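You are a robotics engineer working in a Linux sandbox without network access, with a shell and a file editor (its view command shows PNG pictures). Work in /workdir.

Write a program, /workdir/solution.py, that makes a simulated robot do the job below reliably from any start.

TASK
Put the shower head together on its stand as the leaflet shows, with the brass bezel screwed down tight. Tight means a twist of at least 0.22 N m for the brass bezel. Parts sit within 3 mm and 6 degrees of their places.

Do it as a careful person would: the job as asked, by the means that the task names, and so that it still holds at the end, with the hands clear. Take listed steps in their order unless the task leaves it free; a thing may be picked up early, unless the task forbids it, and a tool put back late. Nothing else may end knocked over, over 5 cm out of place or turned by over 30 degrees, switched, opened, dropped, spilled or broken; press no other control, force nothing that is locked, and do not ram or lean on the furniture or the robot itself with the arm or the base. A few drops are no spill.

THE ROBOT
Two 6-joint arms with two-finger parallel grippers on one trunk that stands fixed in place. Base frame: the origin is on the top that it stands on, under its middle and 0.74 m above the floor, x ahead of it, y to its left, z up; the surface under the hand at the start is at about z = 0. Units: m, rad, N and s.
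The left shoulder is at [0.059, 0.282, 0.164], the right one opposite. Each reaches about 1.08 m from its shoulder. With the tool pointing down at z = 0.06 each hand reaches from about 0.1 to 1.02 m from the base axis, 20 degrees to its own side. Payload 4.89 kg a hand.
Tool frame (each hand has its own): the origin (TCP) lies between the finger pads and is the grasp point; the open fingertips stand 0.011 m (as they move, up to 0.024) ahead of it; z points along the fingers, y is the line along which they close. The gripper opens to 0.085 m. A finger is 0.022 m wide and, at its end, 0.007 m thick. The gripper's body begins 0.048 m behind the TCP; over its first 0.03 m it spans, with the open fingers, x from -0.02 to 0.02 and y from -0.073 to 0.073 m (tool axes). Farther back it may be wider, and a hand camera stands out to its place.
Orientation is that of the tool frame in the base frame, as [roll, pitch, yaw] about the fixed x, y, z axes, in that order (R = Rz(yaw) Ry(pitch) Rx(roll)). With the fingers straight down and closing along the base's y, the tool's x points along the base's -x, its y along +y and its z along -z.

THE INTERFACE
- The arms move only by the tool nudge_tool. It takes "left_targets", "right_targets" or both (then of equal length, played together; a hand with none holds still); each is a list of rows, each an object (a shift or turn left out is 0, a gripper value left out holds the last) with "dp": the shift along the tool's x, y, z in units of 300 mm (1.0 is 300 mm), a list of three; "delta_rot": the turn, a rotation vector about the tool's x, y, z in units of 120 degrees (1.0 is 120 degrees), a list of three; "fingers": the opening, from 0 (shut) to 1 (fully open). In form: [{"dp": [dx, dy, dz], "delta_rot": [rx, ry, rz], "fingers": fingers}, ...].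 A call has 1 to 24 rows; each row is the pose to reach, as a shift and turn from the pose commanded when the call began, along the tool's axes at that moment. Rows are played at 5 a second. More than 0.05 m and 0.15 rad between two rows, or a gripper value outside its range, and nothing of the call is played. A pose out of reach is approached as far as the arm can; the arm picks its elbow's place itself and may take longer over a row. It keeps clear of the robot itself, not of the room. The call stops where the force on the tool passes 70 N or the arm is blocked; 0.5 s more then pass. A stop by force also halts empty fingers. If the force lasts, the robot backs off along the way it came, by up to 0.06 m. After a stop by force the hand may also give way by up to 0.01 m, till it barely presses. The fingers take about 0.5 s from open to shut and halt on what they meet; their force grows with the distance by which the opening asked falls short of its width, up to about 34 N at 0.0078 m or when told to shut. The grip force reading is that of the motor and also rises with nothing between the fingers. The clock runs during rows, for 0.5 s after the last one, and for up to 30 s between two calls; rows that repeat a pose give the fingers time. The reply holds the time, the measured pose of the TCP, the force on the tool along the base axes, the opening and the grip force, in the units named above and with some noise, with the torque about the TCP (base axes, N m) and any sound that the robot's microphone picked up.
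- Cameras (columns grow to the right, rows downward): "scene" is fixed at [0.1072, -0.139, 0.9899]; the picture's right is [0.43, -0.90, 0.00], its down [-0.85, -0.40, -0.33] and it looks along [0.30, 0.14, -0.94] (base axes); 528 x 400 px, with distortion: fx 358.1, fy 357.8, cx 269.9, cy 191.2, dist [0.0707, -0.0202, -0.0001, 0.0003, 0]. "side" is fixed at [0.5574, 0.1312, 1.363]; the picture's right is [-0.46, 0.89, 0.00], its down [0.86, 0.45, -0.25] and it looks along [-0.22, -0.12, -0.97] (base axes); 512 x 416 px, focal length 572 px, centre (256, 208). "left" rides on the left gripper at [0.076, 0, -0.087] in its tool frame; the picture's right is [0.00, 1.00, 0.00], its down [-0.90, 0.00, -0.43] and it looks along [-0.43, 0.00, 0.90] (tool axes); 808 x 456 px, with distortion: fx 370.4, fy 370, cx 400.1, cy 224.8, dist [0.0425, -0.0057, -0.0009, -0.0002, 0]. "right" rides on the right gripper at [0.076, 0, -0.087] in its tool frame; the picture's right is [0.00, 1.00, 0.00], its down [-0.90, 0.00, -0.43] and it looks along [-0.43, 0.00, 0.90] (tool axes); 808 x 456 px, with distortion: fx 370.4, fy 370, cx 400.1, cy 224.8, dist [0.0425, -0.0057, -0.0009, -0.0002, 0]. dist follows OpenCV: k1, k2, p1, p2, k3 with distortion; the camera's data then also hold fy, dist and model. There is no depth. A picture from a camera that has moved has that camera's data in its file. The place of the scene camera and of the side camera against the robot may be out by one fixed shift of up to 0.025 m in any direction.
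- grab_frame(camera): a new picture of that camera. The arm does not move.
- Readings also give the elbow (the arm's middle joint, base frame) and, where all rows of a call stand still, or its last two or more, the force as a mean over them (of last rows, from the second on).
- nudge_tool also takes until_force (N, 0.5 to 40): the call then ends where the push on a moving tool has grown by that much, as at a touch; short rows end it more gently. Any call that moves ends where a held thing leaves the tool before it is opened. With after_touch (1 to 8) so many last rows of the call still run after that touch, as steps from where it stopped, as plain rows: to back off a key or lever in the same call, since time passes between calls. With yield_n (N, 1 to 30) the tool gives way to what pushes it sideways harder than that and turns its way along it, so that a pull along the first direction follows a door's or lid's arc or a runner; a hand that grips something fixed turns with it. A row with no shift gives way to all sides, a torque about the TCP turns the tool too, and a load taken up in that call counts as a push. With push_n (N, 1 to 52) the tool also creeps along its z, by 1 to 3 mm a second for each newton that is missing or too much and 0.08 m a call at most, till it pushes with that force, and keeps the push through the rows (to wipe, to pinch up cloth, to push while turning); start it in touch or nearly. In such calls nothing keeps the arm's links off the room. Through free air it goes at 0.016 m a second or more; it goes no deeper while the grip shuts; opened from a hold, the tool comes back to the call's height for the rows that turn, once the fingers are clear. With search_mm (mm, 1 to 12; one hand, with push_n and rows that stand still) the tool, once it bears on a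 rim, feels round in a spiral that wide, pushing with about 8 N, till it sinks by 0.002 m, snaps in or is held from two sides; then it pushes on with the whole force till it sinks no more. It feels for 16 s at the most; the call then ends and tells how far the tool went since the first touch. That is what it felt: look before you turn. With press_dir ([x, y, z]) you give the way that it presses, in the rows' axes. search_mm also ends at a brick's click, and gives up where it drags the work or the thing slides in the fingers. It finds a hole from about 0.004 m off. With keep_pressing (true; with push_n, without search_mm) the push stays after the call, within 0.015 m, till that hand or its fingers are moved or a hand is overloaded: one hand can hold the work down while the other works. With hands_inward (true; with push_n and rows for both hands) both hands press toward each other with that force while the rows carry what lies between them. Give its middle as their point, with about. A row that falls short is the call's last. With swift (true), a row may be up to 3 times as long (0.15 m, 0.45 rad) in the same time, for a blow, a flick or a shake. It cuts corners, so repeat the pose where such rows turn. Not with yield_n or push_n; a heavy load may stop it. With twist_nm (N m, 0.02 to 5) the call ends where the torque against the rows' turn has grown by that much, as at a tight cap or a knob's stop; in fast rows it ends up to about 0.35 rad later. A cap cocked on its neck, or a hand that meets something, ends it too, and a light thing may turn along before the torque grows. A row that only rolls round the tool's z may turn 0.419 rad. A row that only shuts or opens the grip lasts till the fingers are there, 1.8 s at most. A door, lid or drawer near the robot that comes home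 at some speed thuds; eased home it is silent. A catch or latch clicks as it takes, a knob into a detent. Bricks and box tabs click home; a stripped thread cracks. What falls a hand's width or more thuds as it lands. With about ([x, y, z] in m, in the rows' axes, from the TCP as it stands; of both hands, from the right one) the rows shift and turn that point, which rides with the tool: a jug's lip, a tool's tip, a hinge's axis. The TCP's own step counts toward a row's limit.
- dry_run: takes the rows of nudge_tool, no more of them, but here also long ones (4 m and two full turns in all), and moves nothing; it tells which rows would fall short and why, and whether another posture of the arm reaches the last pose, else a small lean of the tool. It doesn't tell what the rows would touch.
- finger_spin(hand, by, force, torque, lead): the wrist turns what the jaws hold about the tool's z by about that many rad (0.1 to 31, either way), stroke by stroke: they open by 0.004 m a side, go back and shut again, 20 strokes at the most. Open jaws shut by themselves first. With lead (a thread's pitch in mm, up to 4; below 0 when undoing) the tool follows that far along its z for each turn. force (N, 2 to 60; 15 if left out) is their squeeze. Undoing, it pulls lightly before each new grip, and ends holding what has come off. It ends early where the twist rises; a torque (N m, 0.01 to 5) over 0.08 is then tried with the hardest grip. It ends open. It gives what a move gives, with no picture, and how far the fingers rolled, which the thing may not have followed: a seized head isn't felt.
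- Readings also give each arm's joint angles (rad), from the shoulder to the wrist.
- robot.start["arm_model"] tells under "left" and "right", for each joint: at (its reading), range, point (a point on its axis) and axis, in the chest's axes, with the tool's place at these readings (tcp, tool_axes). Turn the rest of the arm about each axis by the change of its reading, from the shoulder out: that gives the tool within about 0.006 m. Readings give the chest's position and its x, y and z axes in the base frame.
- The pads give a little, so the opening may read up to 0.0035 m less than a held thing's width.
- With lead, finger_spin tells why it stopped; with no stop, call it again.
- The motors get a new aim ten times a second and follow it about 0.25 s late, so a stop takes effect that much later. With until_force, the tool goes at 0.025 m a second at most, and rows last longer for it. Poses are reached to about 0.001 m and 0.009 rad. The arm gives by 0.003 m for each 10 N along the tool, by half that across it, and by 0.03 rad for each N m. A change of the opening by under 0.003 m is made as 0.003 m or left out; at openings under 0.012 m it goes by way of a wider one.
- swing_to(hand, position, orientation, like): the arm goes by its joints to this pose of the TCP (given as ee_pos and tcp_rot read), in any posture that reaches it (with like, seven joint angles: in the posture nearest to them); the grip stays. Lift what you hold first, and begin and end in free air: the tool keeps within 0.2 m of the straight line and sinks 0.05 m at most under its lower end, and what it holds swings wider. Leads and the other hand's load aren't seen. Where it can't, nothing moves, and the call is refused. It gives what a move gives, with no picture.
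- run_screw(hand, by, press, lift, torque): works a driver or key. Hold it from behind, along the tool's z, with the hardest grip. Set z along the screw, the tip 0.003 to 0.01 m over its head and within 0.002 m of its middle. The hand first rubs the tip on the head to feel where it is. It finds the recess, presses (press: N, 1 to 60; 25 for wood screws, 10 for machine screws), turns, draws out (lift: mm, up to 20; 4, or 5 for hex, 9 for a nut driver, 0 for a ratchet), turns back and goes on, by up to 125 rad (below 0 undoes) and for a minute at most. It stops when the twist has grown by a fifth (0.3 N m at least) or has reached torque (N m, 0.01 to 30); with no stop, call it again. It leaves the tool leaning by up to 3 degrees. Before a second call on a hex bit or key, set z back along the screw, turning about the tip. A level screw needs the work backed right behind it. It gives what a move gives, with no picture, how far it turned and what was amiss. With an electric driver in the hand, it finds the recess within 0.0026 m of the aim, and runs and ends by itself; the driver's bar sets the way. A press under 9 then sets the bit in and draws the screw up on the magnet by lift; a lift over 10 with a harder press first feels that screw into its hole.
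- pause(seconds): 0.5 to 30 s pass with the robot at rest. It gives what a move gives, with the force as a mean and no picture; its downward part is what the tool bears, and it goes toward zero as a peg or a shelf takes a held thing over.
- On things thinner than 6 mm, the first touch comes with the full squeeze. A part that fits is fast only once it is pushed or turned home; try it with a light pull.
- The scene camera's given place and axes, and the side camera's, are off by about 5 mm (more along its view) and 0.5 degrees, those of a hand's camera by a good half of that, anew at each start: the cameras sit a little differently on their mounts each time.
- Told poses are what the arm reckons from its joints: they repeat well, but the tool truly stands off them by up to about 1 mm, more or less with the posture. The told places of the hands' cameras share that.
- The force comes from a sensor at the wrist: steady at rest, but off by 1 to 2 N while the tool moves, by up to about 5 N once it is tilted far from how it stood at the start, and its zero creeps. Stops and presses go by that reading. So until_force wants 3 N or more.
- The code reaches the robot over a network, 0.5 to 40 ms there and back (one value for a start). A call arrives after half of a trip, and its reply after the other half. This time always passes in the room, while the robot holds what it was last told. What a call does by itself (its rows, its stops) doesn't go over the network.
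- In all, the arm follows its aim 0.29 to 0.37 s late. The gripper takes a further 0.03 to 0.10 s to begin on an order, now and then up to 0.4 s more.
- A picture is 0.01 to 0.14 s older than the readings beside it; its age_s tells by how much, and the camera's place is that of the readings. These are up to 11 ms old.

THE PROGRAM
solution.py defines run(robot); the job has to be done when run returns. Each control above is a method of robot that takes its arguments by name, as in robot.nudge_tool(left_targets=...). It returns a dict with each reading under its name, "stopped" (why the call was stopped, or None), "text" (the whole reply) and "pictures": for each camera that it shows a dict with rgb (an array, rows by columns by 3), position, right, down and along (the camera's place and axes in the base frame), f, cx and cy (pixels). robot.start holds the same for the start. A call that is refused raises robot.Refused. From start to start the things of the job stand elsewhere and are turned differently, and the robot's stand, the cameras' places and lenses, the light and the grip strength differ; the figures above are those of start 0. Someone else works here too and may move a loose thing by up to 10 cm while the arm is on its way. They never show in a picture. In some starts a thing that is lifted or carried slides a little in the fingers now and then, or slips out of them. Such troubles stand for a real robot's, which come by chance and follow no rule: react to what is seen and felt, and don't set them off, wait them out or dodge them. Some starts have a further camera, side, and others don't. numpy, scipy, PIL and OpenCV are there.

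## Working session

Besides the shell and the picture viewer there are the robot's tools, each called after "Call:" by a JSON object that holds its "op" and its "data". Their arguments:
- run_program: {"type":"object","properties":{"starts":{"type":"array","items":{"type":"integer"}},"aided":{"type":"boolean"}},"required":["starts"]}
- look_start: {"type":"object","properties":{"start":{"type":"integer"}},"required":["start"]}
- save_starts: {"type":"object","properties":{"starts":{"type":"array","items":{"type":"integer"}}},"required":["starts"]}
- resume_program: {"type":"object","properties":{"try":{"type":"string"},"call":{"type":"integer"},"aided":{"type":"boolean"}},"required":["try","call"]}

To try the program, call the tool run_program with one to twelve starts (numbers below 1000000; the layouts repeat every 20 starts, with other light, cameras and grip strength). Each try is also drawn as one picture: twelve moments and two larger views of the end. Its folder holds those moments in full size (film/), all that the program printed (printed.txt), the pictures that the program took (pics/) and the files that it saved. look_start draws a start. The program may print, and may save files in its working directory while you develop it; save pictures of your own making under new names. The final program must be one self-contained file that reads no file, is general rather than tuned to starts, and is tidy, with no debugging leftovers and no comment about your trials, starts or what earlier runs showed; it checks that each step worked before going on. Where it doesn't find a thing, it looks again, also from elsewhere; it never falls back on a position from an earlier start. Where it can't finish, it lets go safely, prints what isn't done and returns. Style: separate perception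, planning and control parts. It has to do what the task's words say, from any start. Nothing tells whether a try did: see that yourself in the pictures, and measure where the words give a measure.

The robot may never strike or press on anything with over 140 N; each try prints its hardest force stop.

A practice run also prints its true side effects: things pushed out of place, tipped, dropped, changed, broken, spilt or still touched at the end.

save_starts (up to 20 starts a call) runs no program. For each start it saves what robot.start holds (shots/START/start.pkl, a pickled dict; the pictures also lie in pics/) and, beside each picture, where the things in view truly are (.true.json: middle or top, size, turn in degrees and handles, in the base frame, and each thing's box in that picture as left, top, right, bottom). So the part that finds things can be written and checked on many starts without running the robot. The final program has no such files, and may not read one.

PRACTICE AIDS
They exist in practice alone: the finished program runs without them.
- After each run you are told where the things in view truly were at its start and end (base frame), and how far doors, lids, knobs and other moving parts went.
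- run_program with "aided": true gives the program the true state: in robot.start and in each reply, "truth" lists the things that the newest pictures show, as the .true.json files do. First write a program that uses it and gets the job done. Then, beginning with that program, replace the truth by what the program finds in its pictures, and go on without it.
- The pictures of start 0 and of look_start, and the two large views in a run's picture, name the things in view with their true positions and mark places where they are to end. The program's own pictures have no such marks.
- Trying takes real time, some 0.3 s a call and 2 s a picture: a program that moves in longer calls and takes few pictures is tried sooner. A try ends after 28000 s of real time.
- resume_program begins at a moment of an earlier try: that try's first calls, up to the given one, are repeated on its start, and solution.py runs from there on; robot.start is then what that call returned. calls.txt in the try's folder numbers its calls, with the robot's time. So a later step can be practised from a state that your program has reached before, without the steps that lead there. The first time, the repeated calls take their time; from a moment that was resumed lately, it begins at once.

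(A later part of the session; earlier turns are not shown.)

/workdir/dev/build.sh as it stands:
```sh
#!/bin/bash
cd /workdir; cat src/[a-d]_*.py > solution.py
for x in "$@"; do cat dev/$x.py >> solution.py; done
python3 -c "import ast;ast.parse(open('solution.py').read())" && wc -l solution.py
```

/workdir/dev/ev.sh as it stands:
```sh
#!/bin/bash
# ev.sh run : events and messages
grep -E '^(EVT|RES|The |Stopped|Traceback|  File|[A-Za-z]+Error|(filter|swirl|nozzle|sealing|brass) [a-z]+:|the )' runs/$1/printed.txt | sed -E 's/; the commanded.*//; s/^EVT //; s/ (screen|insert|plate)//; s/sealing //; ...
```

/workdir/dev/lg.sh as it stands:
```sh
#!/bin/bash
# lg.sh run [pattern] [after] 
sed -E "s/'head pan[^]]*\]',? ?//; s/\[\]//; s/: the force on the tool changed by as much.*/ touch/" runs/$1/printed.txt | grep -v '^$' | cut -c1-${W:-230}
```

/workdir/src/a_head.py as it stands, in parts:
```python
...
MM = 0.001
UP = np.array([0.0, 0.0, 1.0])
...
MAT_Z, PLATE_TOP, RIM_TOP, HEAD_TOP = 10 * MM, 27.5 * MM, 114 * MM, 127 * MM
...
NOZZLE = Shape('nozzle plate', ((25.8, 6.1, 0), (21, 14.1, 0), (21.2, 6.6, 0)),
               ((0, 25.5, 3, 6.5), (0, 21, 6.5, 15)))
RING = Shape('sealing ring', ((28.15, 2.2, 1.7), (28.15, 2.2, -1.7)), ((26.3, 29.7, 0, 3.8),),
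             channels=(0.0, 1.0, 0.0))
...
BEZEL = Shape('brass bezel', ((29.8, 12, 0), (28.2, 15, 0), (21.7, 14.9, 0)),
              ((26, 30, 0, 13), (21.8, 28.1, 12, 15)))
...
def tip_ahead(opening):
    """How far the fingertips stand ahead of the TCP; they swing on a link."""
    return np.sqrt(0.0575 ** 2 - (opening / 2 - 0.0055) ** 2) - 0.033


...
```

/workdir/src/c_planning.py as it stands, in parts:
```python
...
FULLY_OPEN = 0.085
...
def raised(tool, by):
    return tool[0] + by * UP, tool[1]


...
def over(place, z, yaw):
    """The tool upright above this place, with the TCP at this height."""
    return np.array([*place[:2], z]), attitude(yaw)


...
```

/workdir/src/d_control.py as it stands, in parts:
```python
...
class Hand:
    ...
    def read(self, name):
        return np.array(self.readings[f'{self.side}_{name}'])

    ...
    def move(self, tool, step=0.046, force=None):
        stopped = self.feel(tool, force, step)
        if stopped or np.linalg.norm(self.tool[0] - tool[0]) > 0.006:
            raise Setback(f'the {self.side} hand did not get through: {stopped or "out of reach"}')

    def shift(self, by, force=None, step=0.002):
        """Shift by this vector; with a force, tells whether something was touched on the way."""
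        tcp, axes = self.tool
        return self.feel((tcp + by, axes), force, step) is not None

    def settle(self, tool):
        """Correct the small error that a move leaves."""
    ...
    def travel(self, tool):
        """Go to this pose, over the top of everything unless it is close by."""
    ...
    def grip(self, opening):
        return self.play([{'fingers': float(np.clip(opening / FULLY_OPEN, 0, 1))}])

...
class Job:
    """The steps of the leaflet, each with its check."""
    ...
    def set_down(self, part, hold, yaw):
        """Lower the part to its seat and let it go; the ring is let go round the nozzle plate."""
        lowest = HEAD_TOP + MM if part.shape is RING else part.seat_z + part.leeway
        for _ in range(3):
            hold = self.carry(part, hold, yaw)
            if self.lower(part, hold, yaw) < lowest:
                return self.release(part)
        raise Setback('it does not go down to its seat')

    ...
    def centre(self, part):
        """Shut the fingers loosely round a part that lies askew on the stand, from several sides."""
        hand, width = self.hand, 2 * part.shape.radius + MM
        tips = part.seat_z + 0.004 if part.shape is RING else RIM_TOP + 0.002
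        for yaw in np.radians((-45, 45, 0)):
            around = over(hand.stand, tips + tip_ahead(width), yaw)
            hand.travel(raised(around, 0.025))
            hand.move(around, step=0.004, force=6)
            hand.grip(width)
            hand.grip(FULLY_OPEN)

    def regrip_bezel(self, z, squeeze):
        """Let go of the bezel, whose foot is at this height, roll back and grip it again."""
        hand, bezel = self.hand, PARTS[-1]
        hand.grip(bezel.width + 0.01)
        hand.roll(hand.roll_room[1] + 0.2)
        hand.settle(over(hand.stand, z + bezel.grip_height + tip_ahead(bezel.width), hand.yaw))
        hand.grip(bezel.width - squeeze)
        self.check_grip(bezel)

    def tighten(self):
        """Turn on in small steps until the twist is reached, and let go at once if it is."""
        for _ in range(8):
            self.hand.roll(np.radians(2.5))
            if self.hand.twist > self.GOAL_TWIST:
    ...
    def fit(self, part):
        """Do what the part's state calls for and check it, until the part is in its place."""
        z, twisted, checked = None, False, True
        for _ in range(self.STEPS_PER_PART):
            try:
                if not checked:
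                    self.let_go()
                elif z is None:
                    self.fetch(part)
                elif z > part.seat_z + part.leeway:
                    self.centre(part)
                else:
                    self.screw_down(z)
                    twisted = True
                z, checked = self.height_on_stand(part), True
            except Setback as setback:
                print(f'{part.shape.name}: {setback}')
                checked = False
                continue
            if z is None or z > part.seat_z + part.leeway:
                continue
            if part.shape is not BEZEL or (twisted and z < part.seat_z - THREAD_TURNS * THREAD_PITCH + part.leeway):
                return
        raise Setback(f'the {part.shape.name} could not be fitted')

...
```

```bash
cd /workdir; python3 - <<'E'
def sub(f,a,b):
    s=open(f).read(); assert s.count(a)==1,(f,a,s.count(a)); open(f,'w').write(s.replace(a,b))
D='src/d_control.py'
sub(D,'''            hand.grip(width)
            hand.grip(FULLY_OPEN)

''','''            hand.grip(width)
            hand.grip(FULLY_OPEN)

    def press_ring(self, seat_z):
        """Press the ring past the nozzle plate's flange with the fingertips, at one place after another."""
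        hand, width = self.hand, 2 * NOZZLE.radius + 3 * MM
        for yaw in np.radians((-45, 0, 45, 90)):
            above = over(hand.stand, HEAD_TOP + 0.003 + tip_ahead(width), yaw)
            hand.travel(raised(above, 0.01))
            hand.grip(width)
            hand.move(above)
            hand.settle(above)
            if not hand.shift((seat_z + RING.height - HEAD_TOP - 0.003) * UP, force=6, step=1.1 * MM):
                break

''')
sub(D,'''                    self.centre(part)
''','''                    self.centre(part)
                    if part.shape is RING:
                        self.press_ring(part.seat_z)
''')
sub(D,"lowest = HEAD_TOP + MM if","lowest = HEAD_TOP + 3 * MM if")
E
cat > dev/x8.py <<'E'

_DROPPED.update([NOZZLE.name, BEZEL.name])
_init = Job.__init__
def _i(self, robot):
    _init(self, robot); del self.left_to_do[:2]
Job.__init__ = _i
E
dev/build.sh shim drop x8
```

```text
1265 solution.py
```

Call:
{"op": "run_program", "data": {"starts": [180,181,182,183,184,185,186,187,188,189,190,191], "aided": true}}

```text
start 180: the program ran to its end; ended at 329 s after 227 calls; force stops 0; side effects: none; picture: runs/046_start180/film.png
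truly, at the start (base frame, m): filter screen middle [0.386, 0.235, 0.019], turned 125.0 degrees; swirl insert middle [0.469, 0.013, 0.018], turned -111.0 degrees; nozzle plate middle [0.386, 0.151, 0.018], turned 136.0 degrees; sealing ring middle [0.315, -0.24, 0.021], turned -90.0 degrees; brass bezel middle [0.459, -0.13, 0.018], turned -89.0 degrees; shower head leaflet middle [0.657, -0.076, 0.133], turned -95.0 degrees; shower head board middle [0.37, -0.035, 0.011], turned -90.0 degrees; shower head shell middle [0.335, -0.035, 0.062], turned -90.0 degrees
truly, at the end (base frame, m): filter screen middle [0.386, 0.235, 0.019], turned 125.0 degrees; swirl insert middle [0.469, 0.013, 0.018], turned -111.0 degrees; nozzle plate middle [0.335, -0.035, 0.118], turned 135.0 degrees; sealing ring middle [0.335, -0.035, 0.104], turned -81.0 degrees; brass bezel middle [0.335, -0.035, 0.113], turned -93.0 degrees

start 181: the program ran to its end; ended at 348 s after 249 calls; force stops 0; side effects: none; picture: runs/046_start181/film.png
truly, at the start (base frame, m): filter screen middle [0.222, 0.153, 0.019], turned 153.0 degrees; swirl insert middle [0.474, -0.098, 0.018], turned 103.0 degrees; nozzle plate middle [0.499, 0.096, 0.018], turned -142.0 degrees; sealing ring middle [0.315, -0.19, 0.021], turned -90.0 degrees; brass bezel middle [0.483, -0.192, 0.018], turned 136.0 degrees; shower head leaflet middle [0.668, 0.014, 0.133], turned -92.0 degrees
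truly, at the end (base frame, m): filter screen middle [0.222, 0.153, 0.019], turned 153.0 degrees; swirl insert middle [0.474, -0.098, 0.018], turned 103.0 degrees; nozzle plate middle [0.336, 0.015, 0.118], turned -146.0 degrees; sealing ring middle [0.335, 0.015, 0.104], turned -101.0 degrees; brass bezel middle [0.335, 0.015, 0.113], turned 133.0 degrees

start 182: the program ran to its end; ended at 288 s after 201 calls; force stops 0; side effects: none; picture: runs/046_start182/film.png
truly, at the start (base frame, m): filter screen middle [0.273, 0.098, 0.019], turned -88.0 degrees; swirl insert middle [0.376, -0.158, 0.018], turned 45.0 degrees; nozzle plate middle [0.493, -0.002, 0.018], turned 51.0 degrees; sealing ring middle [0.315, -0.24, 0.021], turned -90.0 degrees; brass bezel middle [0.44, -0.25, 0.018], turned -90.0 degrees; shower head leaflet middle [0.657, -0.055, 0.133], turned -87.0 degrees; shower head shell middle [0.335, -0.035, 0.062], turned -90.0 degrees; shower head board middle [0.37, -0.035, 0.011], turned -90.0 degrees
truly, at the end (base frame, m): filter screen middle [0.273, 0.098, 0.019], turned -88.0 degrees; swirl insert middle [0.376, -0.158, 0.018], turned 45.0 degrees; nozzle plate middle [0.335, -0.035, 0.118], turned 52.0 degrees; sealing ring middle [0.328, -0.114, 0.025], turned -83.0 degrees; brass bezel middle [0.335, -0.035, 0.113], turned -94.0 degrees

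start 183: the program ran to its end; ended at 303 s after 223 calls; force stops 0; side effects: none; picture: runs/046_start183/film.png
truly, at the start (base frame, m): filter screen middle [0.177, 0.182, 0.019], turned 45.0 degrees; swirl insert middle [0.436, -0.001, 0.018], turned 161.0 degrees; nozzle plate middle [0.395, 0.173, 0.018], turned -61.0 degrees; sealing ring middle [0.265, -0.19, 0.021], turned -90.0 degrees; brass bezel middle [0.372, -0.132, 0.018], turned 155.0 degrees; shower head leaflet middle [0.621, -0.026, 0.133], turned -89.0 degrees; shower head board middle [0.32, 0.015, 0.011], turned -90.0 degrees; shower head shell middle [0.285, 0.015, 0.062], turned -90.0 degrees
truly, at the end (base frame, m): filter screen middle [0.177, 0.182, 0.019], turned 45.0 degrees; swirl insert middle [0.436, -0.001, 0.018], turned 161.0 degrees; nozzle plate middle [0.285, 0.015, 0.118], turned -60.0 degrees; sealing ring middle [0.284, 0.015, 0.104], turned 88.0 degrees; brass bezel middle [0.285, 0.015, 0.113], turned 151.0 degrees

start 184: the program ran to its end; ended at 317 s after 222 calls; force stops 0; side effects: none; picture: runs/046_start184/film.png
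truly, at the start (base frame, m): filter screen middle [0.268, 0.19, 0.019], turned 76.0 degrees; swirl insert middle [0.496, -0.047, 0.018], turned 43.0 degrees; nozzle plate middle [0.406, 0.207, 0.018], turned -21.0 degrees; sealing ring middle [0.315, -0.19, 0.021], turned -90.0 degrees; brass bezel middle [0.49, -0.159, 0.018], turned 122.0 degrees; shower head leaflet middle [0.657, -0.024, 0.133], turned -91.0 degrees; shower head shell middle [0.335, 0.015, 0.062], turned -90.0 degrees; shower head board middle [0.37, 0.015, 0.011], turned -90.0 degrees
truly, at the end (base frame, m): filter screen middle [0.268, 0.19, 0.019], turned 76.0 degrees; swirl insert middle [0.496, -0.047, 0.018], turned 43.0 degrees; nozzle plate middle [0.336, 0.014, 0.118], turned -22.0 degrees; sealing ring middle [0.335, 0.015, 0.104], turned -82.0 degrees; brass bezel middle [0.335, 0.015, 0.113], turned 120.0 degrees

start 185: the program ran to its end; ended at 266 s after 183 calls; force stops 0; side effects: none; picture: runs/046_start185/film.png
truly, at the start (base frame, m): filter screen middle [0.264, 0.188, 0.019], turned -32.0 degrees; swirl insert middle [0.494, 0.076, 0.018], turned -18.0 degrees; nozzle plate middle [0.404, 0.175, 0.018], turned 171.0 degrees; sealing ring middle [0.315, -0.24, 0.021], turned -90.0 degrees; brass bezel middle [0.41, -0.249, 0.018], turned 99.0 degrees; shower head leaflet middle [0.657, -0.046, 0.133], turned -92.0 degrees
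truly, at the end (base frame, m): filter screen middle [0.264, 0.188, 0.019], turned -32.0 degrees; swirl insert middle [0.494, 0.076, 0.018], turned -18.0 degrees; nozzle plate middle [0.335, -0.035, 0.118], turned 170.0 degrees; sealing ring middle [0.335, -0.036, 0.104], turned -89.0 degrees; brass bezel middle [0.335, -0.035, 0.113], turned 96.0 degrees

start 186: the program ran to its end; ended at 268 s after 181 calls; force stops 0; side effects: none; picture: runs/046_start186/film.png
truly, at the start (base frame, m): filter screen middle [0.234, 0.138, 0.019], turned 143.0 degrees; swirl insert middle [0.509, -0.002, 0.018], turned -170.0 degrees; nozzle plate middle [0.356, 0.202, 0.018], turned -118.0 degrees; sealing ring middle [0.315, -0.19, 0.021], turned -90.0 degrees; brass bezel middle [0.432, -0.152, 0.018], turned 165.0 degrees; shower head leaflet middle [0.666, 0.031, 0.133], turned -90.0 degrees; shower head shell middle [0.335, 0.015, 0.062], turned -90.0 degrees; shower head board middle [0.37, 0.015, 0.011], turned -90.0 degrees
truly, at the end (base frame, m): filter screen middle [0.234, 0.138, 0.019], turned 143.0 degrees; swirl insert middle [0.509, -0.002, 0.018], turned -170.0 degrees; nozzle plate middle [0.335, 0.015, 0.118], turned -122.0 degrees; sealing ring middle [0.334, 0.016, 0.104], turned -92.0 degrees; brass bezel middle [0.335, 0.015, 0.113], turned 163.0 degrees

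start 187: the program ran to its end; ended at 274 s after 189 calls; force stops 0; side effects: none; picture: runs/046_start187/film.png
truly, at the start (base frame, m): filter screen middle [0.226, 0.061, 0.019], turned -77.0 degrees; swirl insert middle [0.494, 0.018, 0.018], turned 27.0 degrees; nozzle plate middle [0.346, 0.148, 0.018], turned 150.0 degrees; sealing ring middle [0.315, -0.19, 0.021], turned -90.0 degrees; brass bezel middle [0.467, -0.127, 0.018], turned -97.0 degrees; shower head leaflet middle [0.65, -0.093, 0.133], turned -91.0 degrees; shower head shell middle [0.335, 0.015, 0.062], turned -90.0 degrees; shower head board middle [0.37, 0.015, 0.011], turned -90.0 degrees
truly, at the end (base frame, m): filter screen middle [0.226, 0.061, 0.019], turned -77.0 degrees; swirl insert middle [0.494, 0.018, 0.018], turned 27.0 degrees; nozzle plate middle [0.335, 0.015, 0.118], turned 148.0 degrees; sealing ring middle [0.335, 0.016, 0.104], turned -87.0 degrees; brass bezel middle [0.335, 0.015, 0.113], turned -102.0 degrees

start 188: the program ran to its end; ended at 311 s after 218 calls; force stops 0; side effects: none; picture: runs/046_start188/film.png
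truly, at the start (base frame, m): filter screen middle [0.252, -0.149, 0.019], turned 34.0 degrees; swirl insert middle [0.453, -0.065, 0.018], turned 154.0 degrees; nozzle plate middle [0.485, 0.035, 0.018], turned -178.0 degrees; sealing ring middle [0.315, -0.24, 0.021], turned -90.0 degrees; brass bezel middle [0.444, -0.227, 0.018], turned 14.0 degrees; shower head leaflet middle [0.636, 0.001, 0.133], turned -90.0 degrees; shower head shell middle [0.335, -0.035, 0.062], turned -90.0 degrees; shower head board middle [0.37, -0.035, 0.011], turned -90.0 degrees
truly, at the end (base frame, m): filter screen middle [0.252, -0.149, 0.019], turned 33.0 degrees; swirl insert middle [0.453, -0.065, 0.018], turned 154.0 degrees; nozzle plate middle [0.337, -0.035, 0.118], turned -178.0 degrees; sealing ring middle [0.329, -0.108, 0.028], turned -92.0 degrees; brass bezel middle [0.337, -0.036, 0.113], turned -12.0 degrees

start 189: the program ran to its end; ended at 275 s after 196 calls; force stops 0; side effects: none; picture: runs/046_start189/film.png
truly, at the start (base frame, m): filter screen middle [0.242, 0.027, 0.019], turned -16.0 degrees; swirl insert middle [0.452, -0.047, 0.018], turned 53.0 degrees; nozzle plate middle [0.471, -0.243, 0.018], turned -137.0 degrees; sealing ring middle [0.315, -0.29, 0.021], turned -90.0 degrees; brass bezel middle [0.35, -0.21, 0.018], turned 179.0 degrees; shower head leaflet middle [0.661, -0.005, 0.133], turned -87.0 degrees; shower head shell middle [0.335, -0.085, 0.062], turned -90.0 degrees; shower head board middle [0.37, -0.085, 0.011], turned -90.0 degrees
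truly, at the end (base frame, m): filter screen middle [0.242, 0.027, 0.019], turned -16.0 degrees; swirl insert middle [0.452, -0.047, 0.018], turned 53.0 degrees; nozzle plate middle [0.335, -0.085, 0.118], turned -136.0 degrees; sealing ring middle [0.335, -0.086, 0.104], turned -96.0 degrees; brass bezel middle [0.335, -0.085, 0.113], turned 175.0 degrees

start 190: the program ran to its end; ended at 295 s after 214 calls; force stops 0; side effects: none; picture: runs/046_start190/film.png
truly, at the start (base frame, m): filter screen middle [0.259, 0.234, 0.019], turned 100.0 degrees; swirl insert middle [0.392, -0.136, 0.018], turned -96.0 degrees; nozzle plate middle [0.405, 0.208, 0.018], turned -64.0 degrees; sealing ring middle [0.265, -0.14, 0.021], turned -90.0 degrees; brass bezel middle [0.448, 0.021, 0.018], turned -14.0 degrees; shower head leaflet middle [0.604, 0.082, 0.133], turned -90.0 degrees; shower head board middle [0.32, 0.065, 0.011], turned -90.0 degrees; shower head shell middle [0.285, 0.065, 0.062], turned -90.0 degrees
truly, at the end (base frame, m): filter screen middle [0.259, 0.234, 0.019], turned 100.0 degrees; swirl insert middle [0.392, -0.136, 0.018], turned -96.0 degrees; nozzle plate middle [0.285, 0.065, 0.118], turned -62.0 degrees; sealing ring middle [0.286, 0.065, 0.104], turned -87.0 degrees; brass bezel middle [0.285, 0.065, 0.113], turned -18.0 degrees

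start 191: the program ran to its end; ended at 274 s after 178 calls; force stops 0; side effects: none; picture: runs/046_start191/film.png
truly, at the start (base frame, m): filter screen middle [0.121, -0.03, 0.019], turned 146.0 degrees; swirl insert middle [0.356, -0.22, 0.018], turned 18.0 degrees; nozzle plate middle [0.289, 0.121, 0.018], turned -168.0 degrees; sealing ring middle [0.215, -0.29, 0.021], turned -90.0 degrees; brass bezel middle [0.34, -0.3, 0.018], turned -90.0 degrees; shower head leaflet middle [0.553, -0.064, 0.133], turned -85.0 degrees; shower head board middle [0.27, -0.085, 0.011], turned -90.0 degrees; shower head shell middle [0.235, -0.085, 0.062], turned -90.0 degrees
truly, at the end (base frame, m): filter screen middle [0.121, -0.03, 0.019], turned 146.0 degrees; swirl insert middle [0.356, -0.22, 0.018], turned 18.0 degrees; nozzle plate middle [0.235, -0.086, 0.118], turned -168.0 degrees; sealing ring middle [0.234, -0.085, 0.104], turned 82.0 degrees; brass bezel middle [0.235, -0.085, 0.113], turned -94.0 degrees
```

```bash
cd /workdir; for s in 180 181 182 183 184 188 190 191; do echo == $s; dev/ev.sh 046_start$s | grep -E "ring" | grep -v "^found\|dropped" | tail -n +2 | cut -c1-110; done
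```

```text
== 180
ring: the right hand did not get through: stopped in row 5 (right hand): the held thing left the tool
stand ring None [([0.315 -0.258 0.019] [0.01 0.028] 15 -92.0)]
take ring right [ 314.9 -256.8   17.2] [14. -0.] yaw 0 1 False [([0.315 -0.258 0.019] [0.01 0.028] 15)]
ring: the right hand did not get through: stopped in row 5 (right hand): the held thing left the tool
stand ring None [([0.316 -0.246 0.021] [0.008 0.033] 18 -92.0)]
take ring right [ 315.5 -245.2   19. ] [17.  2.] yaw 0 1 False [([0.316 -0.246 0.021] [0.008 0.033] 18)]
ring: the right hand did not get through: stopped in row 5 (right hand): the held thing left the tool
stand ring None [([0.319 -0.22 0.019] [0.008 0.03] 14 -80.0)]
take ring right [ 319.6 -219.2   17.1] [-14.   3.] yaw 0 -1 False [([0.319 -0.22 0.019] [0.008 0.03] 14)]
lowered ring 127.2
stand ring 102.2 [([0.335 -0.035 0.104] [0.102 0.106] 0 -81.0)]
The ring is in its place.
== 181
ring: the right hand did not get through: stopped in row 5 (right hand): the held thing left the tool
stand ring None [([0.315 -0.2 0.02] [0.009 0.03] 16 -88.0)]
take ring right [ 315.8 -200.1   17.8] [16. -1.] yaw 0 1 False [([0.315 -0.2 0.02] [0.009 0.03] 16)]
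ring: the right hand did not get through: stopped in row 5 (right hand): the held thing left the tool
stand ring None [([0.314 -0.177 0.019] [0.009 0.029] 15 -88.0)]
take ring right [ 315.9 -178.3   17.2] [-15.  -2.] yaw 0 -1 False [([0.314 -0.177 0.019] [0.009 0.029] 15)]
lowered ring 128.2
stand ring 102.3 [([0.335 0.015 0.104] [0.102 0.106] 0 -101.0)]
The ring is in its place.
== 182
DROP ring leg 1 5 7 [([0.327 -0.114 0.025] [0.008 0.042] 28 -83.0)]
stand ring None [([0.327 -0.114 0.025] [0.008 0.042] 28 -83.0)]
ring: no hand can get at it
stand ring None [([0.327 -0.114 0.025] [0.008 0.042] 28 -83.0)]
ring: no hand can get at it
stand ring None [([0.327 -0.114 0.025] [0.008 0.042] 28 -83.0)]
ring: no hand can get at it
stand ring None [([0.327 -0.114 0.025] [0.008 0.042] 28 -83.0)]
GAVE UP the ring could not be fitted
The ring is in its place.
== 183
DROP ring leg 1 5 7 [([0.283 -0.1 0.012] [0.01 0.014] 180 89.0)]
stand ring None [([0.283 -0.1 0.012] [0.01 0.014] 180 89.0)]
take ring right [ 282.7 -101.4    9.8] [0. 0.] yaw -15 -1 False [([0.283 -0.1 0.012] [0.01 0.014] 180)]
ring: the fingers do not hold it
stand ring None [([0.256 -0.114 0.012] [0.01 0.014] 180 88.0)]
take ring right [ 255.9 -114.9    9.9] [0. 0.] yaw -30 -1 False [([0.256 -0.114 0.012] [0.01 0.014] 180)]
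lowered ring 126.5
stand ring 102.4 [([0.285 0.015 0.104] [0.102 0.106] 180 88.0)]
The ring is in its place.
== 184
DROP ring leg 0 4 5 [([0.315 -0.21 0.019] [0.01 0.028] 14 -90.0)]
stand ring None [([0.315 -0.21 0.019] [0.01 0.028] 14 -90.0)]
take ring right [ 314.3 -209.9   17. ] [14. -0.] yaw 0 1 False [([0.315 -0.21 0.019] [0.01 0.028] 14)]
lowered ring 128.0
stand ring 110.9 [([0.336 0.014 0.112] [0.098 0.127] 18 -84.0)]
stand ring 100.9 [([0.335 0.015 0.104] [0.102 0.106] 0 -82.0)]
The ring is in its place.
== 188
DROP ring leg 1 5 7 [([0.33 -0.107 0.029] [0.009 0.048] 36 -92.0)]
stand ring None [([0.33 -0.107 0.029] [0.009 0.048] 36 -92.0)]
ring: no hand can get at it
stand ring None [([0.33 -0.107 0.029] [0.009 0.048] 36 -92.0)]
ring: no hand can get at it
stand ring None [([0.33 -0.107 0.029] [0.009 0.048] 36 -92.0)]
ring: no hand can get at it
stand ring None [([0.33 -0.107 0.029] [0.009 0.048] 36 -92.0)]
GAVE UP the ring could not be fitted
The ring is in its place.
== 190
DROP ring leg 1 3 7 [([0.28 -0.061 0.012] [0.01 0.014] 0 -88.0)]
stand ring None [([0.28 -0.061 0.012] [0.01 0.014] 0 -88.0)]
take ring right [281.2 -61.7   9.5] [0. 0.] yaw 30 -1 False [([0.28 -0.061 0.012] [0.01 0.014] 0)]
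lowered ring 126.0
stand ring 101.9 [([0.285 0.065 0.104] [0.102 0.106] 0 -91.0)]
The ring is in its place.
== 191
DROP ring leg 1 6 7 [([0.229 -0.138 0.03] [0.028 0.032] 180 80.0)]
stand ring None [([0.229 -0.138 0.03] [0.028 0.032] 180 80.0)]
ring: no hand can get at it
stand ring None [([0.229 -0.138 0.03] [0.028 0.032] 180 80.0)]
take ring right [ 227.8 -138.5   27.8] [0. 0.] yaw 75 -1 False [([0.229 -0.138 0.03] [0.028 0.032] 180)]
lowered ring 126.3
stand ring 102.7 [([0.235 -0.085 0.104] [0.102 0.106] 180 82.0)]
The ring is in its place.
```

```bash
cd /workdir; dev/lg.sh 046_start180 | grep -B7 -A1 "^sealing ring: the right" | cut -c1-190; grep -c "left the tool" runs/0[234]*/printed.txt | grep -v ":0" | tr '\n' ' '
```

```text
    87.5 r feel<move<straddle_ring n=3  p=[ 314.8 -283.3   46. ] yaw=0 F=[ 1.6 -1.9 -0.7] Tz=0.11 w=8.3 
    92.0 r feel<shift<straddle_ring n=24 {'until_force': 3} p=[ 315.  -277.8   37.3] yaw=0 F=[ 1.8 -1.9 -0.6] Tz=0.11 w=9.0 ['stopped in row 20 (right hand) touch
    93.1 r feel<move<straddle_ring n=2  p=[ 315.  -279.3   38.1] yaw=-0 F=[ 1.3 -1.4 -0.9] Tz=0.08 w=8.3 
    94.2 r feel<move<straddle_ring n=2  p=[ 314.8 -278.    37.3] yaw=-0 F=[ 0.8 -2.9  1.9] Tz=0.13 w=9.0 
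    95.3 r grip<take<fetch n=1  p=[ 315.1 -279.    38.3] yaw=0 F=[ 0.4 -6.2  2.4] Tz=0.09 w=5.8 
    96.6 r feel<move<fetch n=3  p=[ 314.8 -278.1   44.8] yaw=0 F=[ 1.6 -1.4 -0.9] Tz=0.09 w=5.1 
    98.1 r feel<move<set_down n=5  p=[ 314.5 -278.1  172.5] yaw=-0 F=[ 1.4 -1.9 -0.8] Tz=0.08 w=0.0 ['stopped in row 5 (right hand): the held thing left the tool; the commanded pose is now t
sealing ring: the right hand did not get through: stopped in row 5 (right hand): the held thing left the tool; the commanded pose is now the measured one
    99.2 r grip<let_go<fit n=1  p=[ 314.7 -278.1  172.7] yaw=0 F=[ 1.5 -1.8 -1. ] Tz=0.08 w=8.0 
--
EVT take sealing ring right [ 314.9 -256.8   17.2] [14. -0.] yaw 0 1 False [([0.315, -0.258, 0.019], [0.01, 0.028], 15)]
    124.4 r grip<take<fetch n=1  p=[ 314.6 -230.6   96.5] yaw=-0 F=[0.1 0.3 0. ] Tz=-0.01 w=12.2 
    125.7 r feel<move<take n=3  p=[ 315.2 -230.6   56.6] yaw=-0 F=[0.1 0.2 0.4] Tz=0.00 w=12.2 
    129.6 r feel<shift<take n=16 {'until_force': 3} p=[ 315.  -230.7   45.1] yaw=-0 F=[0.3 0.2 0.5] Tz=0.00 w=12.2 
    130.7 r grip<take<fetch n=1  p=[ 315.  -230.7   45.1] yaw=-0 F=[0.2 0.3 0.3] Tz=0.00 w=5.1 
    132.0 r feel<move<fetch n=3  p=[ 315.2 -230.5   53. ] yaw=-0 F=[ 0.4 -0.2 -0.2] Tz=-0.01 w=5.1 
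    133.4 r feel<move<carry n=5  p=[ 314.7 -230.5  154.2] yaw=-0 F=[ 0.2  0.2 -0.1] Tz=-0.01 w=0.0 ['stopped in row 5 (right hand): the held thing left the tool; the commanded pose is now th
sealing ring: the right hand did not get through: stopped in row 5 (right hand): the held thing left the tool; the commanded pose is now the measured one
    134.5 r grip<let_go<fit n=1  p=[ 314.7 -230.5  154.1] yaw=-0 F=[ 0.   0.1 -0.1] Tz=-0.02 w=8.0 
--
EVT take sealing ring right [ 315.5 -245.2   19. ] [17.  2.] yaw 0 1 False [([0.316, -0.246, 0.021], [0.008, 0.033], 18)]
    159.3 r grip<take<fetch n=1  p=[ 315.1 -219.3   99.9] yaw=-0 F=[-0.2  0.2  0.2] Tz=0.01 w=12.5 
    160.6 r feel<move<take n=3  p=[ 316.1 -219.4   58.9] yaw=0 F=[0.  0.3 0.5] Tz=0.00 w=12.5 
    164.4 r feel<shift<take n=16 {'until_force': 3} p=[ 315.7 -219.5   48.1] yaw=0 F=[-0.2 -0.1  0.6] Tz=0.01 w=12.5 
    165.5 r grip<take<fetch n=1  p=[ 316.1 -219.6   48. ] yaw=0 F=[-0.2  0.3  0.5] Tz=0.01 w=5.1 
    166.8 r feel<move<fetch n=3  p=[ 316.4 -219.6   55.9] yaw=0 F=[0.4 0.1 0.3] Tz=-0.02 w=5.1 
    168.4 r feel<move<carry n=5  p=[ 316.  -219.6  178.6] yaw=0 F=[ 0.2 -0.1  0.2] Tz=-0.02 w=0.0 ['stopped in row 5 (right hand): the held thing left the tool; the commanded pose is now the
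sealing ring: the right hand did not get through: stopped in row 5 (right hand): the held thing left the tool; the commanded pose is now the measured one
    169.5 r grip<let_go<fit n=1  p=[ 316.1 -219.6  178.5] yaw=0 F=[ 0.2 -0.1  0. ] Tz=-0.02 w=8.0 
runs/032_start161/printed.txt:2 runs/032_start168/printed.txt:1 runs/032_start169/printed.txt:4 runs/037_start143/printed.txt:1 runs/037_start146/printed.txt:1 runs/037_start147/printed.txt:1 runs/037_start149/printed.txt:2 runs/043_start166/printed.txt:2 runs/043_start168/printed.txt:2 runs/043_start169/printed.txt:2 runs/044_start173/printed.txt:2 runs/044_start174/printed.txt:2 runs/044_start175/printed.txt:4 runs/044_start179/printed.txt:2 runs/046_start180/printed.txt:6 runs/046_start181/printed.txt:8 runs/046_start186/printed.txt:2 runs/046_start188/printed.txt:4 
```

```bash
cd /workdir; for r in runs/0[234]*; do dev/lg.sh ${r#runs/} 2>/dev/null | grep -E "^    [0-9].*left the tool" | sed -E "s/^ +/${r#runs/} /; s/F=.*w=/w=/; s/\(right hand\).*//; s/\(left hand\).*//" | cut -c1-150; done; ls -d runs/0[234]* | wc -l
```

```text
032_start161 89.3 r feel<move<carry n=6  p=[335.5  16.4 184.4] yaw=-0 w=9.7 ['stopped in row 6 
032_start168 154.0 r grip<pinch_ring<take n=1  p=[ 327.7 -280.6   37.3] yaw=15 w=0.0 ['stopped in row 1 
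032_start169 129.1 r feel<move<carry n=5  p=[ 472.1 -242.2  179.6] yaw=-0 w=34.5 ['heard: thud', 'stopped in row 5 
032_start169 221.1 r feel<move<carry n=5  p=[ 350.1 -208.6  157.7] yaw=60 w=51.3 ['stopped in row 5 
037_start143 89.2 r feel<run n=1  p=[ 286.9 -156.    64.8] yaw=-30 w=0.0 ['stopped in row 1 
037_start146 63.9 r feel<run n=1  p=[ 343.3 -217.5   64.9] yaw=45 w=0.0 ['stopped in row 1 
037_start147 208.9 r grip<pinch_ring<run n=1  p=[ 336.2 -152.1   36.9] yaw=-30 w=0.0 ['stopped in row 1 
037_start149 277.9 r feel<move<run n=2  p=[ 296.6 -257.    45.8] yaw=30 w=0.0 ['stopped in row 2 
043_start166 100.4 r feel<move<carry n=5  p=[ 432.8 -151.5  143.5] yaw=-0 w=51.2 ['stopped in row 4 
043_start168 57.8 r feel<move<carry n=5  p=[ 445.3 -228.1  177.8] yaw=-0 w=51.6 ['stopped in row 5 
043_start169 57.4 r feel<move<carry n=5  p=[ 471.3 -242.5  180. ] yaw=0 w=34.5 ['heard: thud', 'stopped in row 5 
044_start173 550.2 r feel<move<carry n=8  p=[ 282.5 -221.2  177.7] yaw=0 w=50.7 ['heard: thud', 'stopped in row 4 
044_start174 378.4 r feel<move<set_down n=5  p=[ 314.2 -180.2  180.7] yaw=-0 w=0.0 ['stopped in row 5 
044_start175 395.9 r feel<move<set_down n=5  p=[ 276.  -178.4  152.9] yaw=15 w=0.0 ['stopped in row 5 
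044_start175 569.9 r feel<move<carry n=5  p=[349.5 -31.1 166.2] yaw=15 w=51.5 ['stopped in row 5 
044_start179 235.1 r feel<move<set_down n=5  p=[407.8 -35.2 145.5] yaw=-45 w=34.4 ['stopped in row 4 
046_start180 98.1 r feel<move<set_down n=5  p=[ 314.5 -278.1  172.5] yaw=-0 w=0.0 ['stopped in row 5 
046_start180 133.4 r feel<move<carry n=5  p=[ 314.7 -230.5  154.2] yaw=-0 w=0.0 ['stopped in row 5 
046_start180 168.4 r feel<move<carry n=5  p=[ 316.  -219.6  178.6] yaw=0 w=0.0 ['stopped in row 5 
046_start181 52.6 l feel<move<carry n=5  p=[497.6  95.3 145.1] yaw=0 w=34.3 ['stopped in row 4 
046_start181 125.7 r feel<move<set_down n=5  p=[ 315.8 -231.   152.7] yaw=0 w=0.0 ['stopped in row 5 
046_start181 161.4 r feel<move<carry n=5  p=[ 315.6 -174.6  173.3] yaw=-0 w=0.0 ['stopped in row 5 
046_start181 229.9 r feel<move<carry n=5  p=[ 484.2 -193.   180.1] yaw=0 w=50.7 ['heard: thud', 'stopped in row 5 
046_start186 99.9 r feel<move<set_down n=5  p=[ 313.2 -228.6  172.6] yaw=-0 w=0.0 ['stopped in row 5 
046_start188 189.8 r feel<move<carry n=8  p=[ 381.5 -113.9  176.8] yaw=0 w=50.4 ['heard: thud', 'stopped in row 5 
046_start188 225.6 r feel<move<carry n=2  p=[335.6 -35.4 180.3] yaw=90 w=50.4 ['stopped in row 2 
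106
```

```bash
cd /workdir; dev/ev.sh 046_start188 | tail -14;  dev/lg.sh 046_start188 | sed -n '/ 225.6 r/,$p' | cut -c1-165 | head -70
```

```text
stand ring None [([0.33 -0.107 0.029] [0.009 0.048] 36 -92.0)]
GAVE UP the ring could not be fitted
The ring is in its place.
found bezel [ 449. -231.   10.] [([0.444 -0.227 0.018] [0.01 0.025] 0)]
take bezel right [ 445.2 -226.7   10.1] [0. 0.] yaw 0 0 False [([0.444 -0.227 0.018] [0.01 0.025] 0)]
bezel: the right hand did not get through: stopped in row 5 (right hand): the held thing left the tool
stand bezel None [([0.411 -0.136 0.018] [0.01 0.025] 0 9.0)]
found bezel [ 415. -138.   10.] [([0.411 -0.136 0.018] [0.01 0.025] 0)]
take bezel right [ 412.1 -135.3    9.5] [0. 0.] yaw 90 0 False [([0.411 -0.136 0.018] [0.01 0.025] 0)]
lowered bezel 114.6
bezel: the right hand did not get through: stopped in row 2 (right hand): the held thing left the tool
stand bezel 111.9 [([0.338 -0.036 0.119] [0.112 0.127] 0 9.0)]
stand bezel 106.1 [([0.337 -0.036 0.113] [0.106 0.121] 0 -12.0)]
The bezel is in its place.
    225.6 r feel<move<carry n=2  p=[335.6 -35.4 180.3] yaw=90 F=[-0.6  0.  -0.3] Tz=-0.01 w=50.4 ['stopped in row 2 (right hand): the held thing left the tool; the c
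brass bezel: the right hand did not get through: stopped in row 2 (right hand): the held thing left the tool; the commanded pose is now the measured one
    226.6 r grip<let_go<fit n=1  p=[335.6 -35.4 180.3] yaw=90 F=[-0.4  0.  -0.3] Tz=-0.01 w=58.5 
    227.6 r grip<let_go<fit n=1  p=[335.6 -35.4 180.3] yaw=90 F=[-0.4  0.  -0.4] Tz=-0.01 w=85.1 
    228.4 r grip<height_on_stand<fit n=1  p=[335.6 -35.4 180.3] yaw=90 F=[-0.3  0.1 -0.4] Tz=-0.01 w=85.1 
    229.8 r feel<move<travel n=4  p=[336.4 -34.8 171.7] yaw=60 F=[-0.5  0.1  0. ] Tz=0.01 w=85.1 
  look v044_views_round right t=230 real=366
    233.5 r feel<move<travel n=15  p=[336.3 -34.6 170.8] yaw=-60 F=[-0.3 -0.1  0. ] Tz=0.01 w=85.1 
  look v045_views_round right t=234 real=371
  measure find_on_stand brass bezel q=0.93 [ 0.3387 -0.0358  0.1119] tilt [-0.3  0.4] vs guess [ 2.6 -1.1 -0.1] truth [([0.338, -0.036, 0.119], [0.112, 0.127], 0)]
EVT stand brass bezel 111.9 [([0.338, -0.036, 0.119], [0.112, 0.127], 0, 9.0)]
    235.0 r feel<move<travel n=1  p=[336.2 -34.7 156.5] yaw=-60 F=[-0.1  0.2  0.3] Tz=0.01 w=85.1 
    236.6 r feel<move<screw_down n=5 {'until_force': 6} p=[335.5 -34.7 136.5] yaw=-60 F=[0.1 0.1 0.1] Tz=0.01 w=85.1 
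    237.6 r grip<regrip_bezel<screw_down n=1  p=[335.5 -34.7 136.5] yaw=-60 F=[0.  0.3 0.2] Tz=0.01 w=69.2 
    240.2 r roll<regrip_bezel<screw_down n=10  p=[335.5 -34.5 136.3] yaw=166 F=[-0.3  0.1  0.1] Tz=0.01 w=69.2 
    241.1 r feel<move<settle n=1  p=[335.3 -34.6 137.4] yaw=166 F=[-0.2  0.3 -0.1] Tz=0.00 w=69.2 
    241.9 r feel<move<settle n=1  p=[336.5 -34.9 136.3] yaw=166 F=[-0.3  0.2  0.1] Tz=0.00 w=69.2 
    242.7 r feel<move<settle n=1  p=[336.5 -34.9 136.4] yaw=166 F=[-0.2  0.1  0.1] Tz=0.00 w=69.2 
    243.5 r feel<move<settle n=1  p=[335.5 -34.6 137.4] yaw=167 F=[-0.2  0.3 -0.1] Tz=0.01 w=69.2 
    244.3 r feel<move<settle n=1  p=[335.4 -34.7 136.3] yaw=166 F=[ 0.3  0.1 -0.3] Tz=0.01 w=69.2 
    245.3 r grip<regrip_bezel<screw_down n=1  p=[335.8 -35.4 136.3] yaw=166 F=[-2.1 -3.2  0.8] Tz=-0.01 w=59.6 
    248.9 r roll<screw_down<fit n=13 {'push_n': 4, 'twist_nm': 0.3} p=[338.8 -34.9 133.9] yaw=-128 F=[ 6.6 -1.7  2.2] Tz=0.04 w=58.5 
    250.4 r grip<regrip_bezel<screw_down n=1  p=[338.8 -34.9 133.9] yaw=-128 F=[-0.2  0.1  0.3] Tz=0.00 w=69.2 
    253.6 r roll<regrip_bezel<screw_down n=13  p=[336.2 -34.4 132.5] yaw=166 F=[0.1 0.2 0.1] Tz=0.02 w=69.2 
    254.4 r feel<move<settle n=1  p=[336.2 -34.4 134.5] yaw=166 F=[0.1 0.2 0. ] Tz=0.00 w=69.2 
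    255.4 r grip<regrip_bezel<screw_down n=1  p=[336.  -35.7 134.5] yaw=166 F=[-1.7 -2.5  0.5] Tz=-0.02 w=58.8 
    259.0 r roll<screw_down<fit n=13 {'push_n': 4, 'twist_nm': 0.3} p=[336.7 -37.3 132.4] yaw=-128 F=[ 0.9 -8.1  3.6] Tz=0.03 w=58.5 
    260.4 r grip<regrip_bezel<screw_down n=1  p=[336.6 -37.4 132.3] yaw=-128 F=[-0.3  0.4 -0.4] Tz=-0.01 w=69.2 
    263.9 r roll<regrip_bezel<screw_down n=13  p=[336.2 -34.4 131.1] yaw=166 F=[0.  0.3 0. ] Tz=0.00 w=69.2 
    264.7 r feel<move<settle n=1  p=[336.2 -34.2 133.2] yaw=166 F=[ 0.2  0.4 -0.2] Tz=0.00 w=69.2 
    265.5 r feel<move<settle n=1  p=[335.9 -35.2 133.1] yaw=166 F=[-0.2  0.2  0. ] Tz=-0.01 w=69.2 
    266.3 r feel<move<settle n=1  p=[335.5 -35.1 134.2] yaw=166 F=[ 0.   0.3 -0.3] Tz=-0.01 w=69.2 
    267.1 r feel<move<settle n=1  p=[336.1 -34.1 133.3] yaw=166 F=[0.1 0.4 0.1] Tz=0.00 w=69.2 
    267.9 r feel<move<settle n=1  p=[336.8 -34.9 133.1] yaw=166 F=[-0.1  0.3 -0.1] Tz=0.00 w=69.2 
    269.1 r grip<regrip_bezel<screw_down n=1  p=[336.9 -35.9 132.8] yaw=166 F=[ 1.  -4.7  0.1] Tz=0.02 w=58.5 
    272.7 r roll<screw_down<fit n=13 {'push_n': 4, 'twist_nm': 0.3} p=[337.2 -36.2 130.7] yaw=-128 F=[ 0.4 -4.7  3. ] Tz=0.04 w=58.5 
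    274.2 r grip<regrip_bezel<screw_down n=1  p=[337.2 -36.2 130.7] yaw=-128 F=[ 0.   0.3 -0.2] Tz=0.01 w=69.2 
    277.4 r roll<regrip_bezel<screw_down n=13  p=[336.2 -34.9 129.4] yaw=166 F=[ 0.   0.1 -0.1] Tz=-0.01 w=69.2 
    278.2 r feel<move<settle n=1  p=[336.5 -34.6 131.8] yaw=166 F=[ 0.   0.1 -0.3] Tz=0.00 w=69.2 
    279.6 r grip<regrip_bezel<screw_down n=1  p=[336.4 -35.7 131.3] yaw=166 F=[-2.  -2.6  0.8] Tz=-0.01 w=58.5 
    281.9 r roll<screw_down<fit n=7 {'push_n': 4, 'twist_nm': 0.3} p=[338.4 -35.7 130.3] yaw=3 F=[ 5.5 -4.5  2.5] Tz=0.04 w=58.5 
    287.4 r roll<screw_down<fit n=24 {'twist_nm': 0.25} p=[337.9 -36.  130. ] yaw=-32 F=[ 4.3 -3.   2.7] Tz=-0.04 w=58.5 
    293.7 r roll<screw_down<fit n=24 {'twist_nm': 0.25} p=[337.4 -35.9 129.8] yaw=-65 F=[0.5 0.  0.6] Tz=-0.08 w=58.5 ['stopped in row 24 (right hand): the torque gr
    294.5 r roll<tighten<screw_down n=1  p=[337.4 -35.9 129.8] yaw=-66 F=[-1.7 -1.4  2.3] Tz=0.32 w=58.5 
    295.4 r roll<tighten<screw_down n=1  p=[337.4 -35.9 129.8] yaw=-68 F=[-1.4 -0.7  2.3] Tz=0.45 w=58.5 
    296.4 r grip<tighten<screw_down n=1  p=[337.4 -35.9 129.7] yaw=-69 F=[-0.4  0.  -0.1] Tz=0.00 w=69.2 
    297.8 r feel<shift<screw_down n=4  p=[337.  -36.2 164.9] yaw=-69 F=[ 0.1  0.2 -0.7] Tz=-0.02 w=69.2 
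    298.6 r feel<move<rise n=1  p=[337.1 -36.  180. ] yaw=-69 F=[ 0.   0.  -0.2] Tz=0.00 w=69.2 
    299.6 r grip<height_on_stand<fit n=1  p=[337.1 -36.  180. ] yaw=-69 F=[-0.2  0.1 -0.3] Tz=0.00 w=85.1 
    303.6 r feel<move<travel n=17  p=[336.4 -34.9 170.9] yaw=60 F=[-0.2  0.1  0.1] Tz=0.00 w=85.1 
  look v046_views_round right t=304 real=579
    307.5 r feel<move<travel n=16  p=[336.2 -34.9 170.6] yaw=-60 F=[-0.1  0.2 -0.1] Tz=0.00 w=85.1 
  look v047_views_round right t=308 real=584
  measure find_on_stand brass bezel q=0.88 [ 0.3379 -0.0357  0.1061] tilt [-1.  0.] vs guess [ 1.8 -1.  -5.9] truth [([0.337, -0.036, 0.113], [0.106, 0.121], 0)]
EVT stand brass bezel 106.1 [([0.337, -0.036, 0.113], [0.106, 0.121], 0, -12.0)]
The brass bezel is in its place.
    311.1 r feel<move<travel n=11  p=[ 275.6 -329.9  520.2] yaw=0 F=[-0.4  0.7 -0.1] Tz=-0.01 w=85.1 
```

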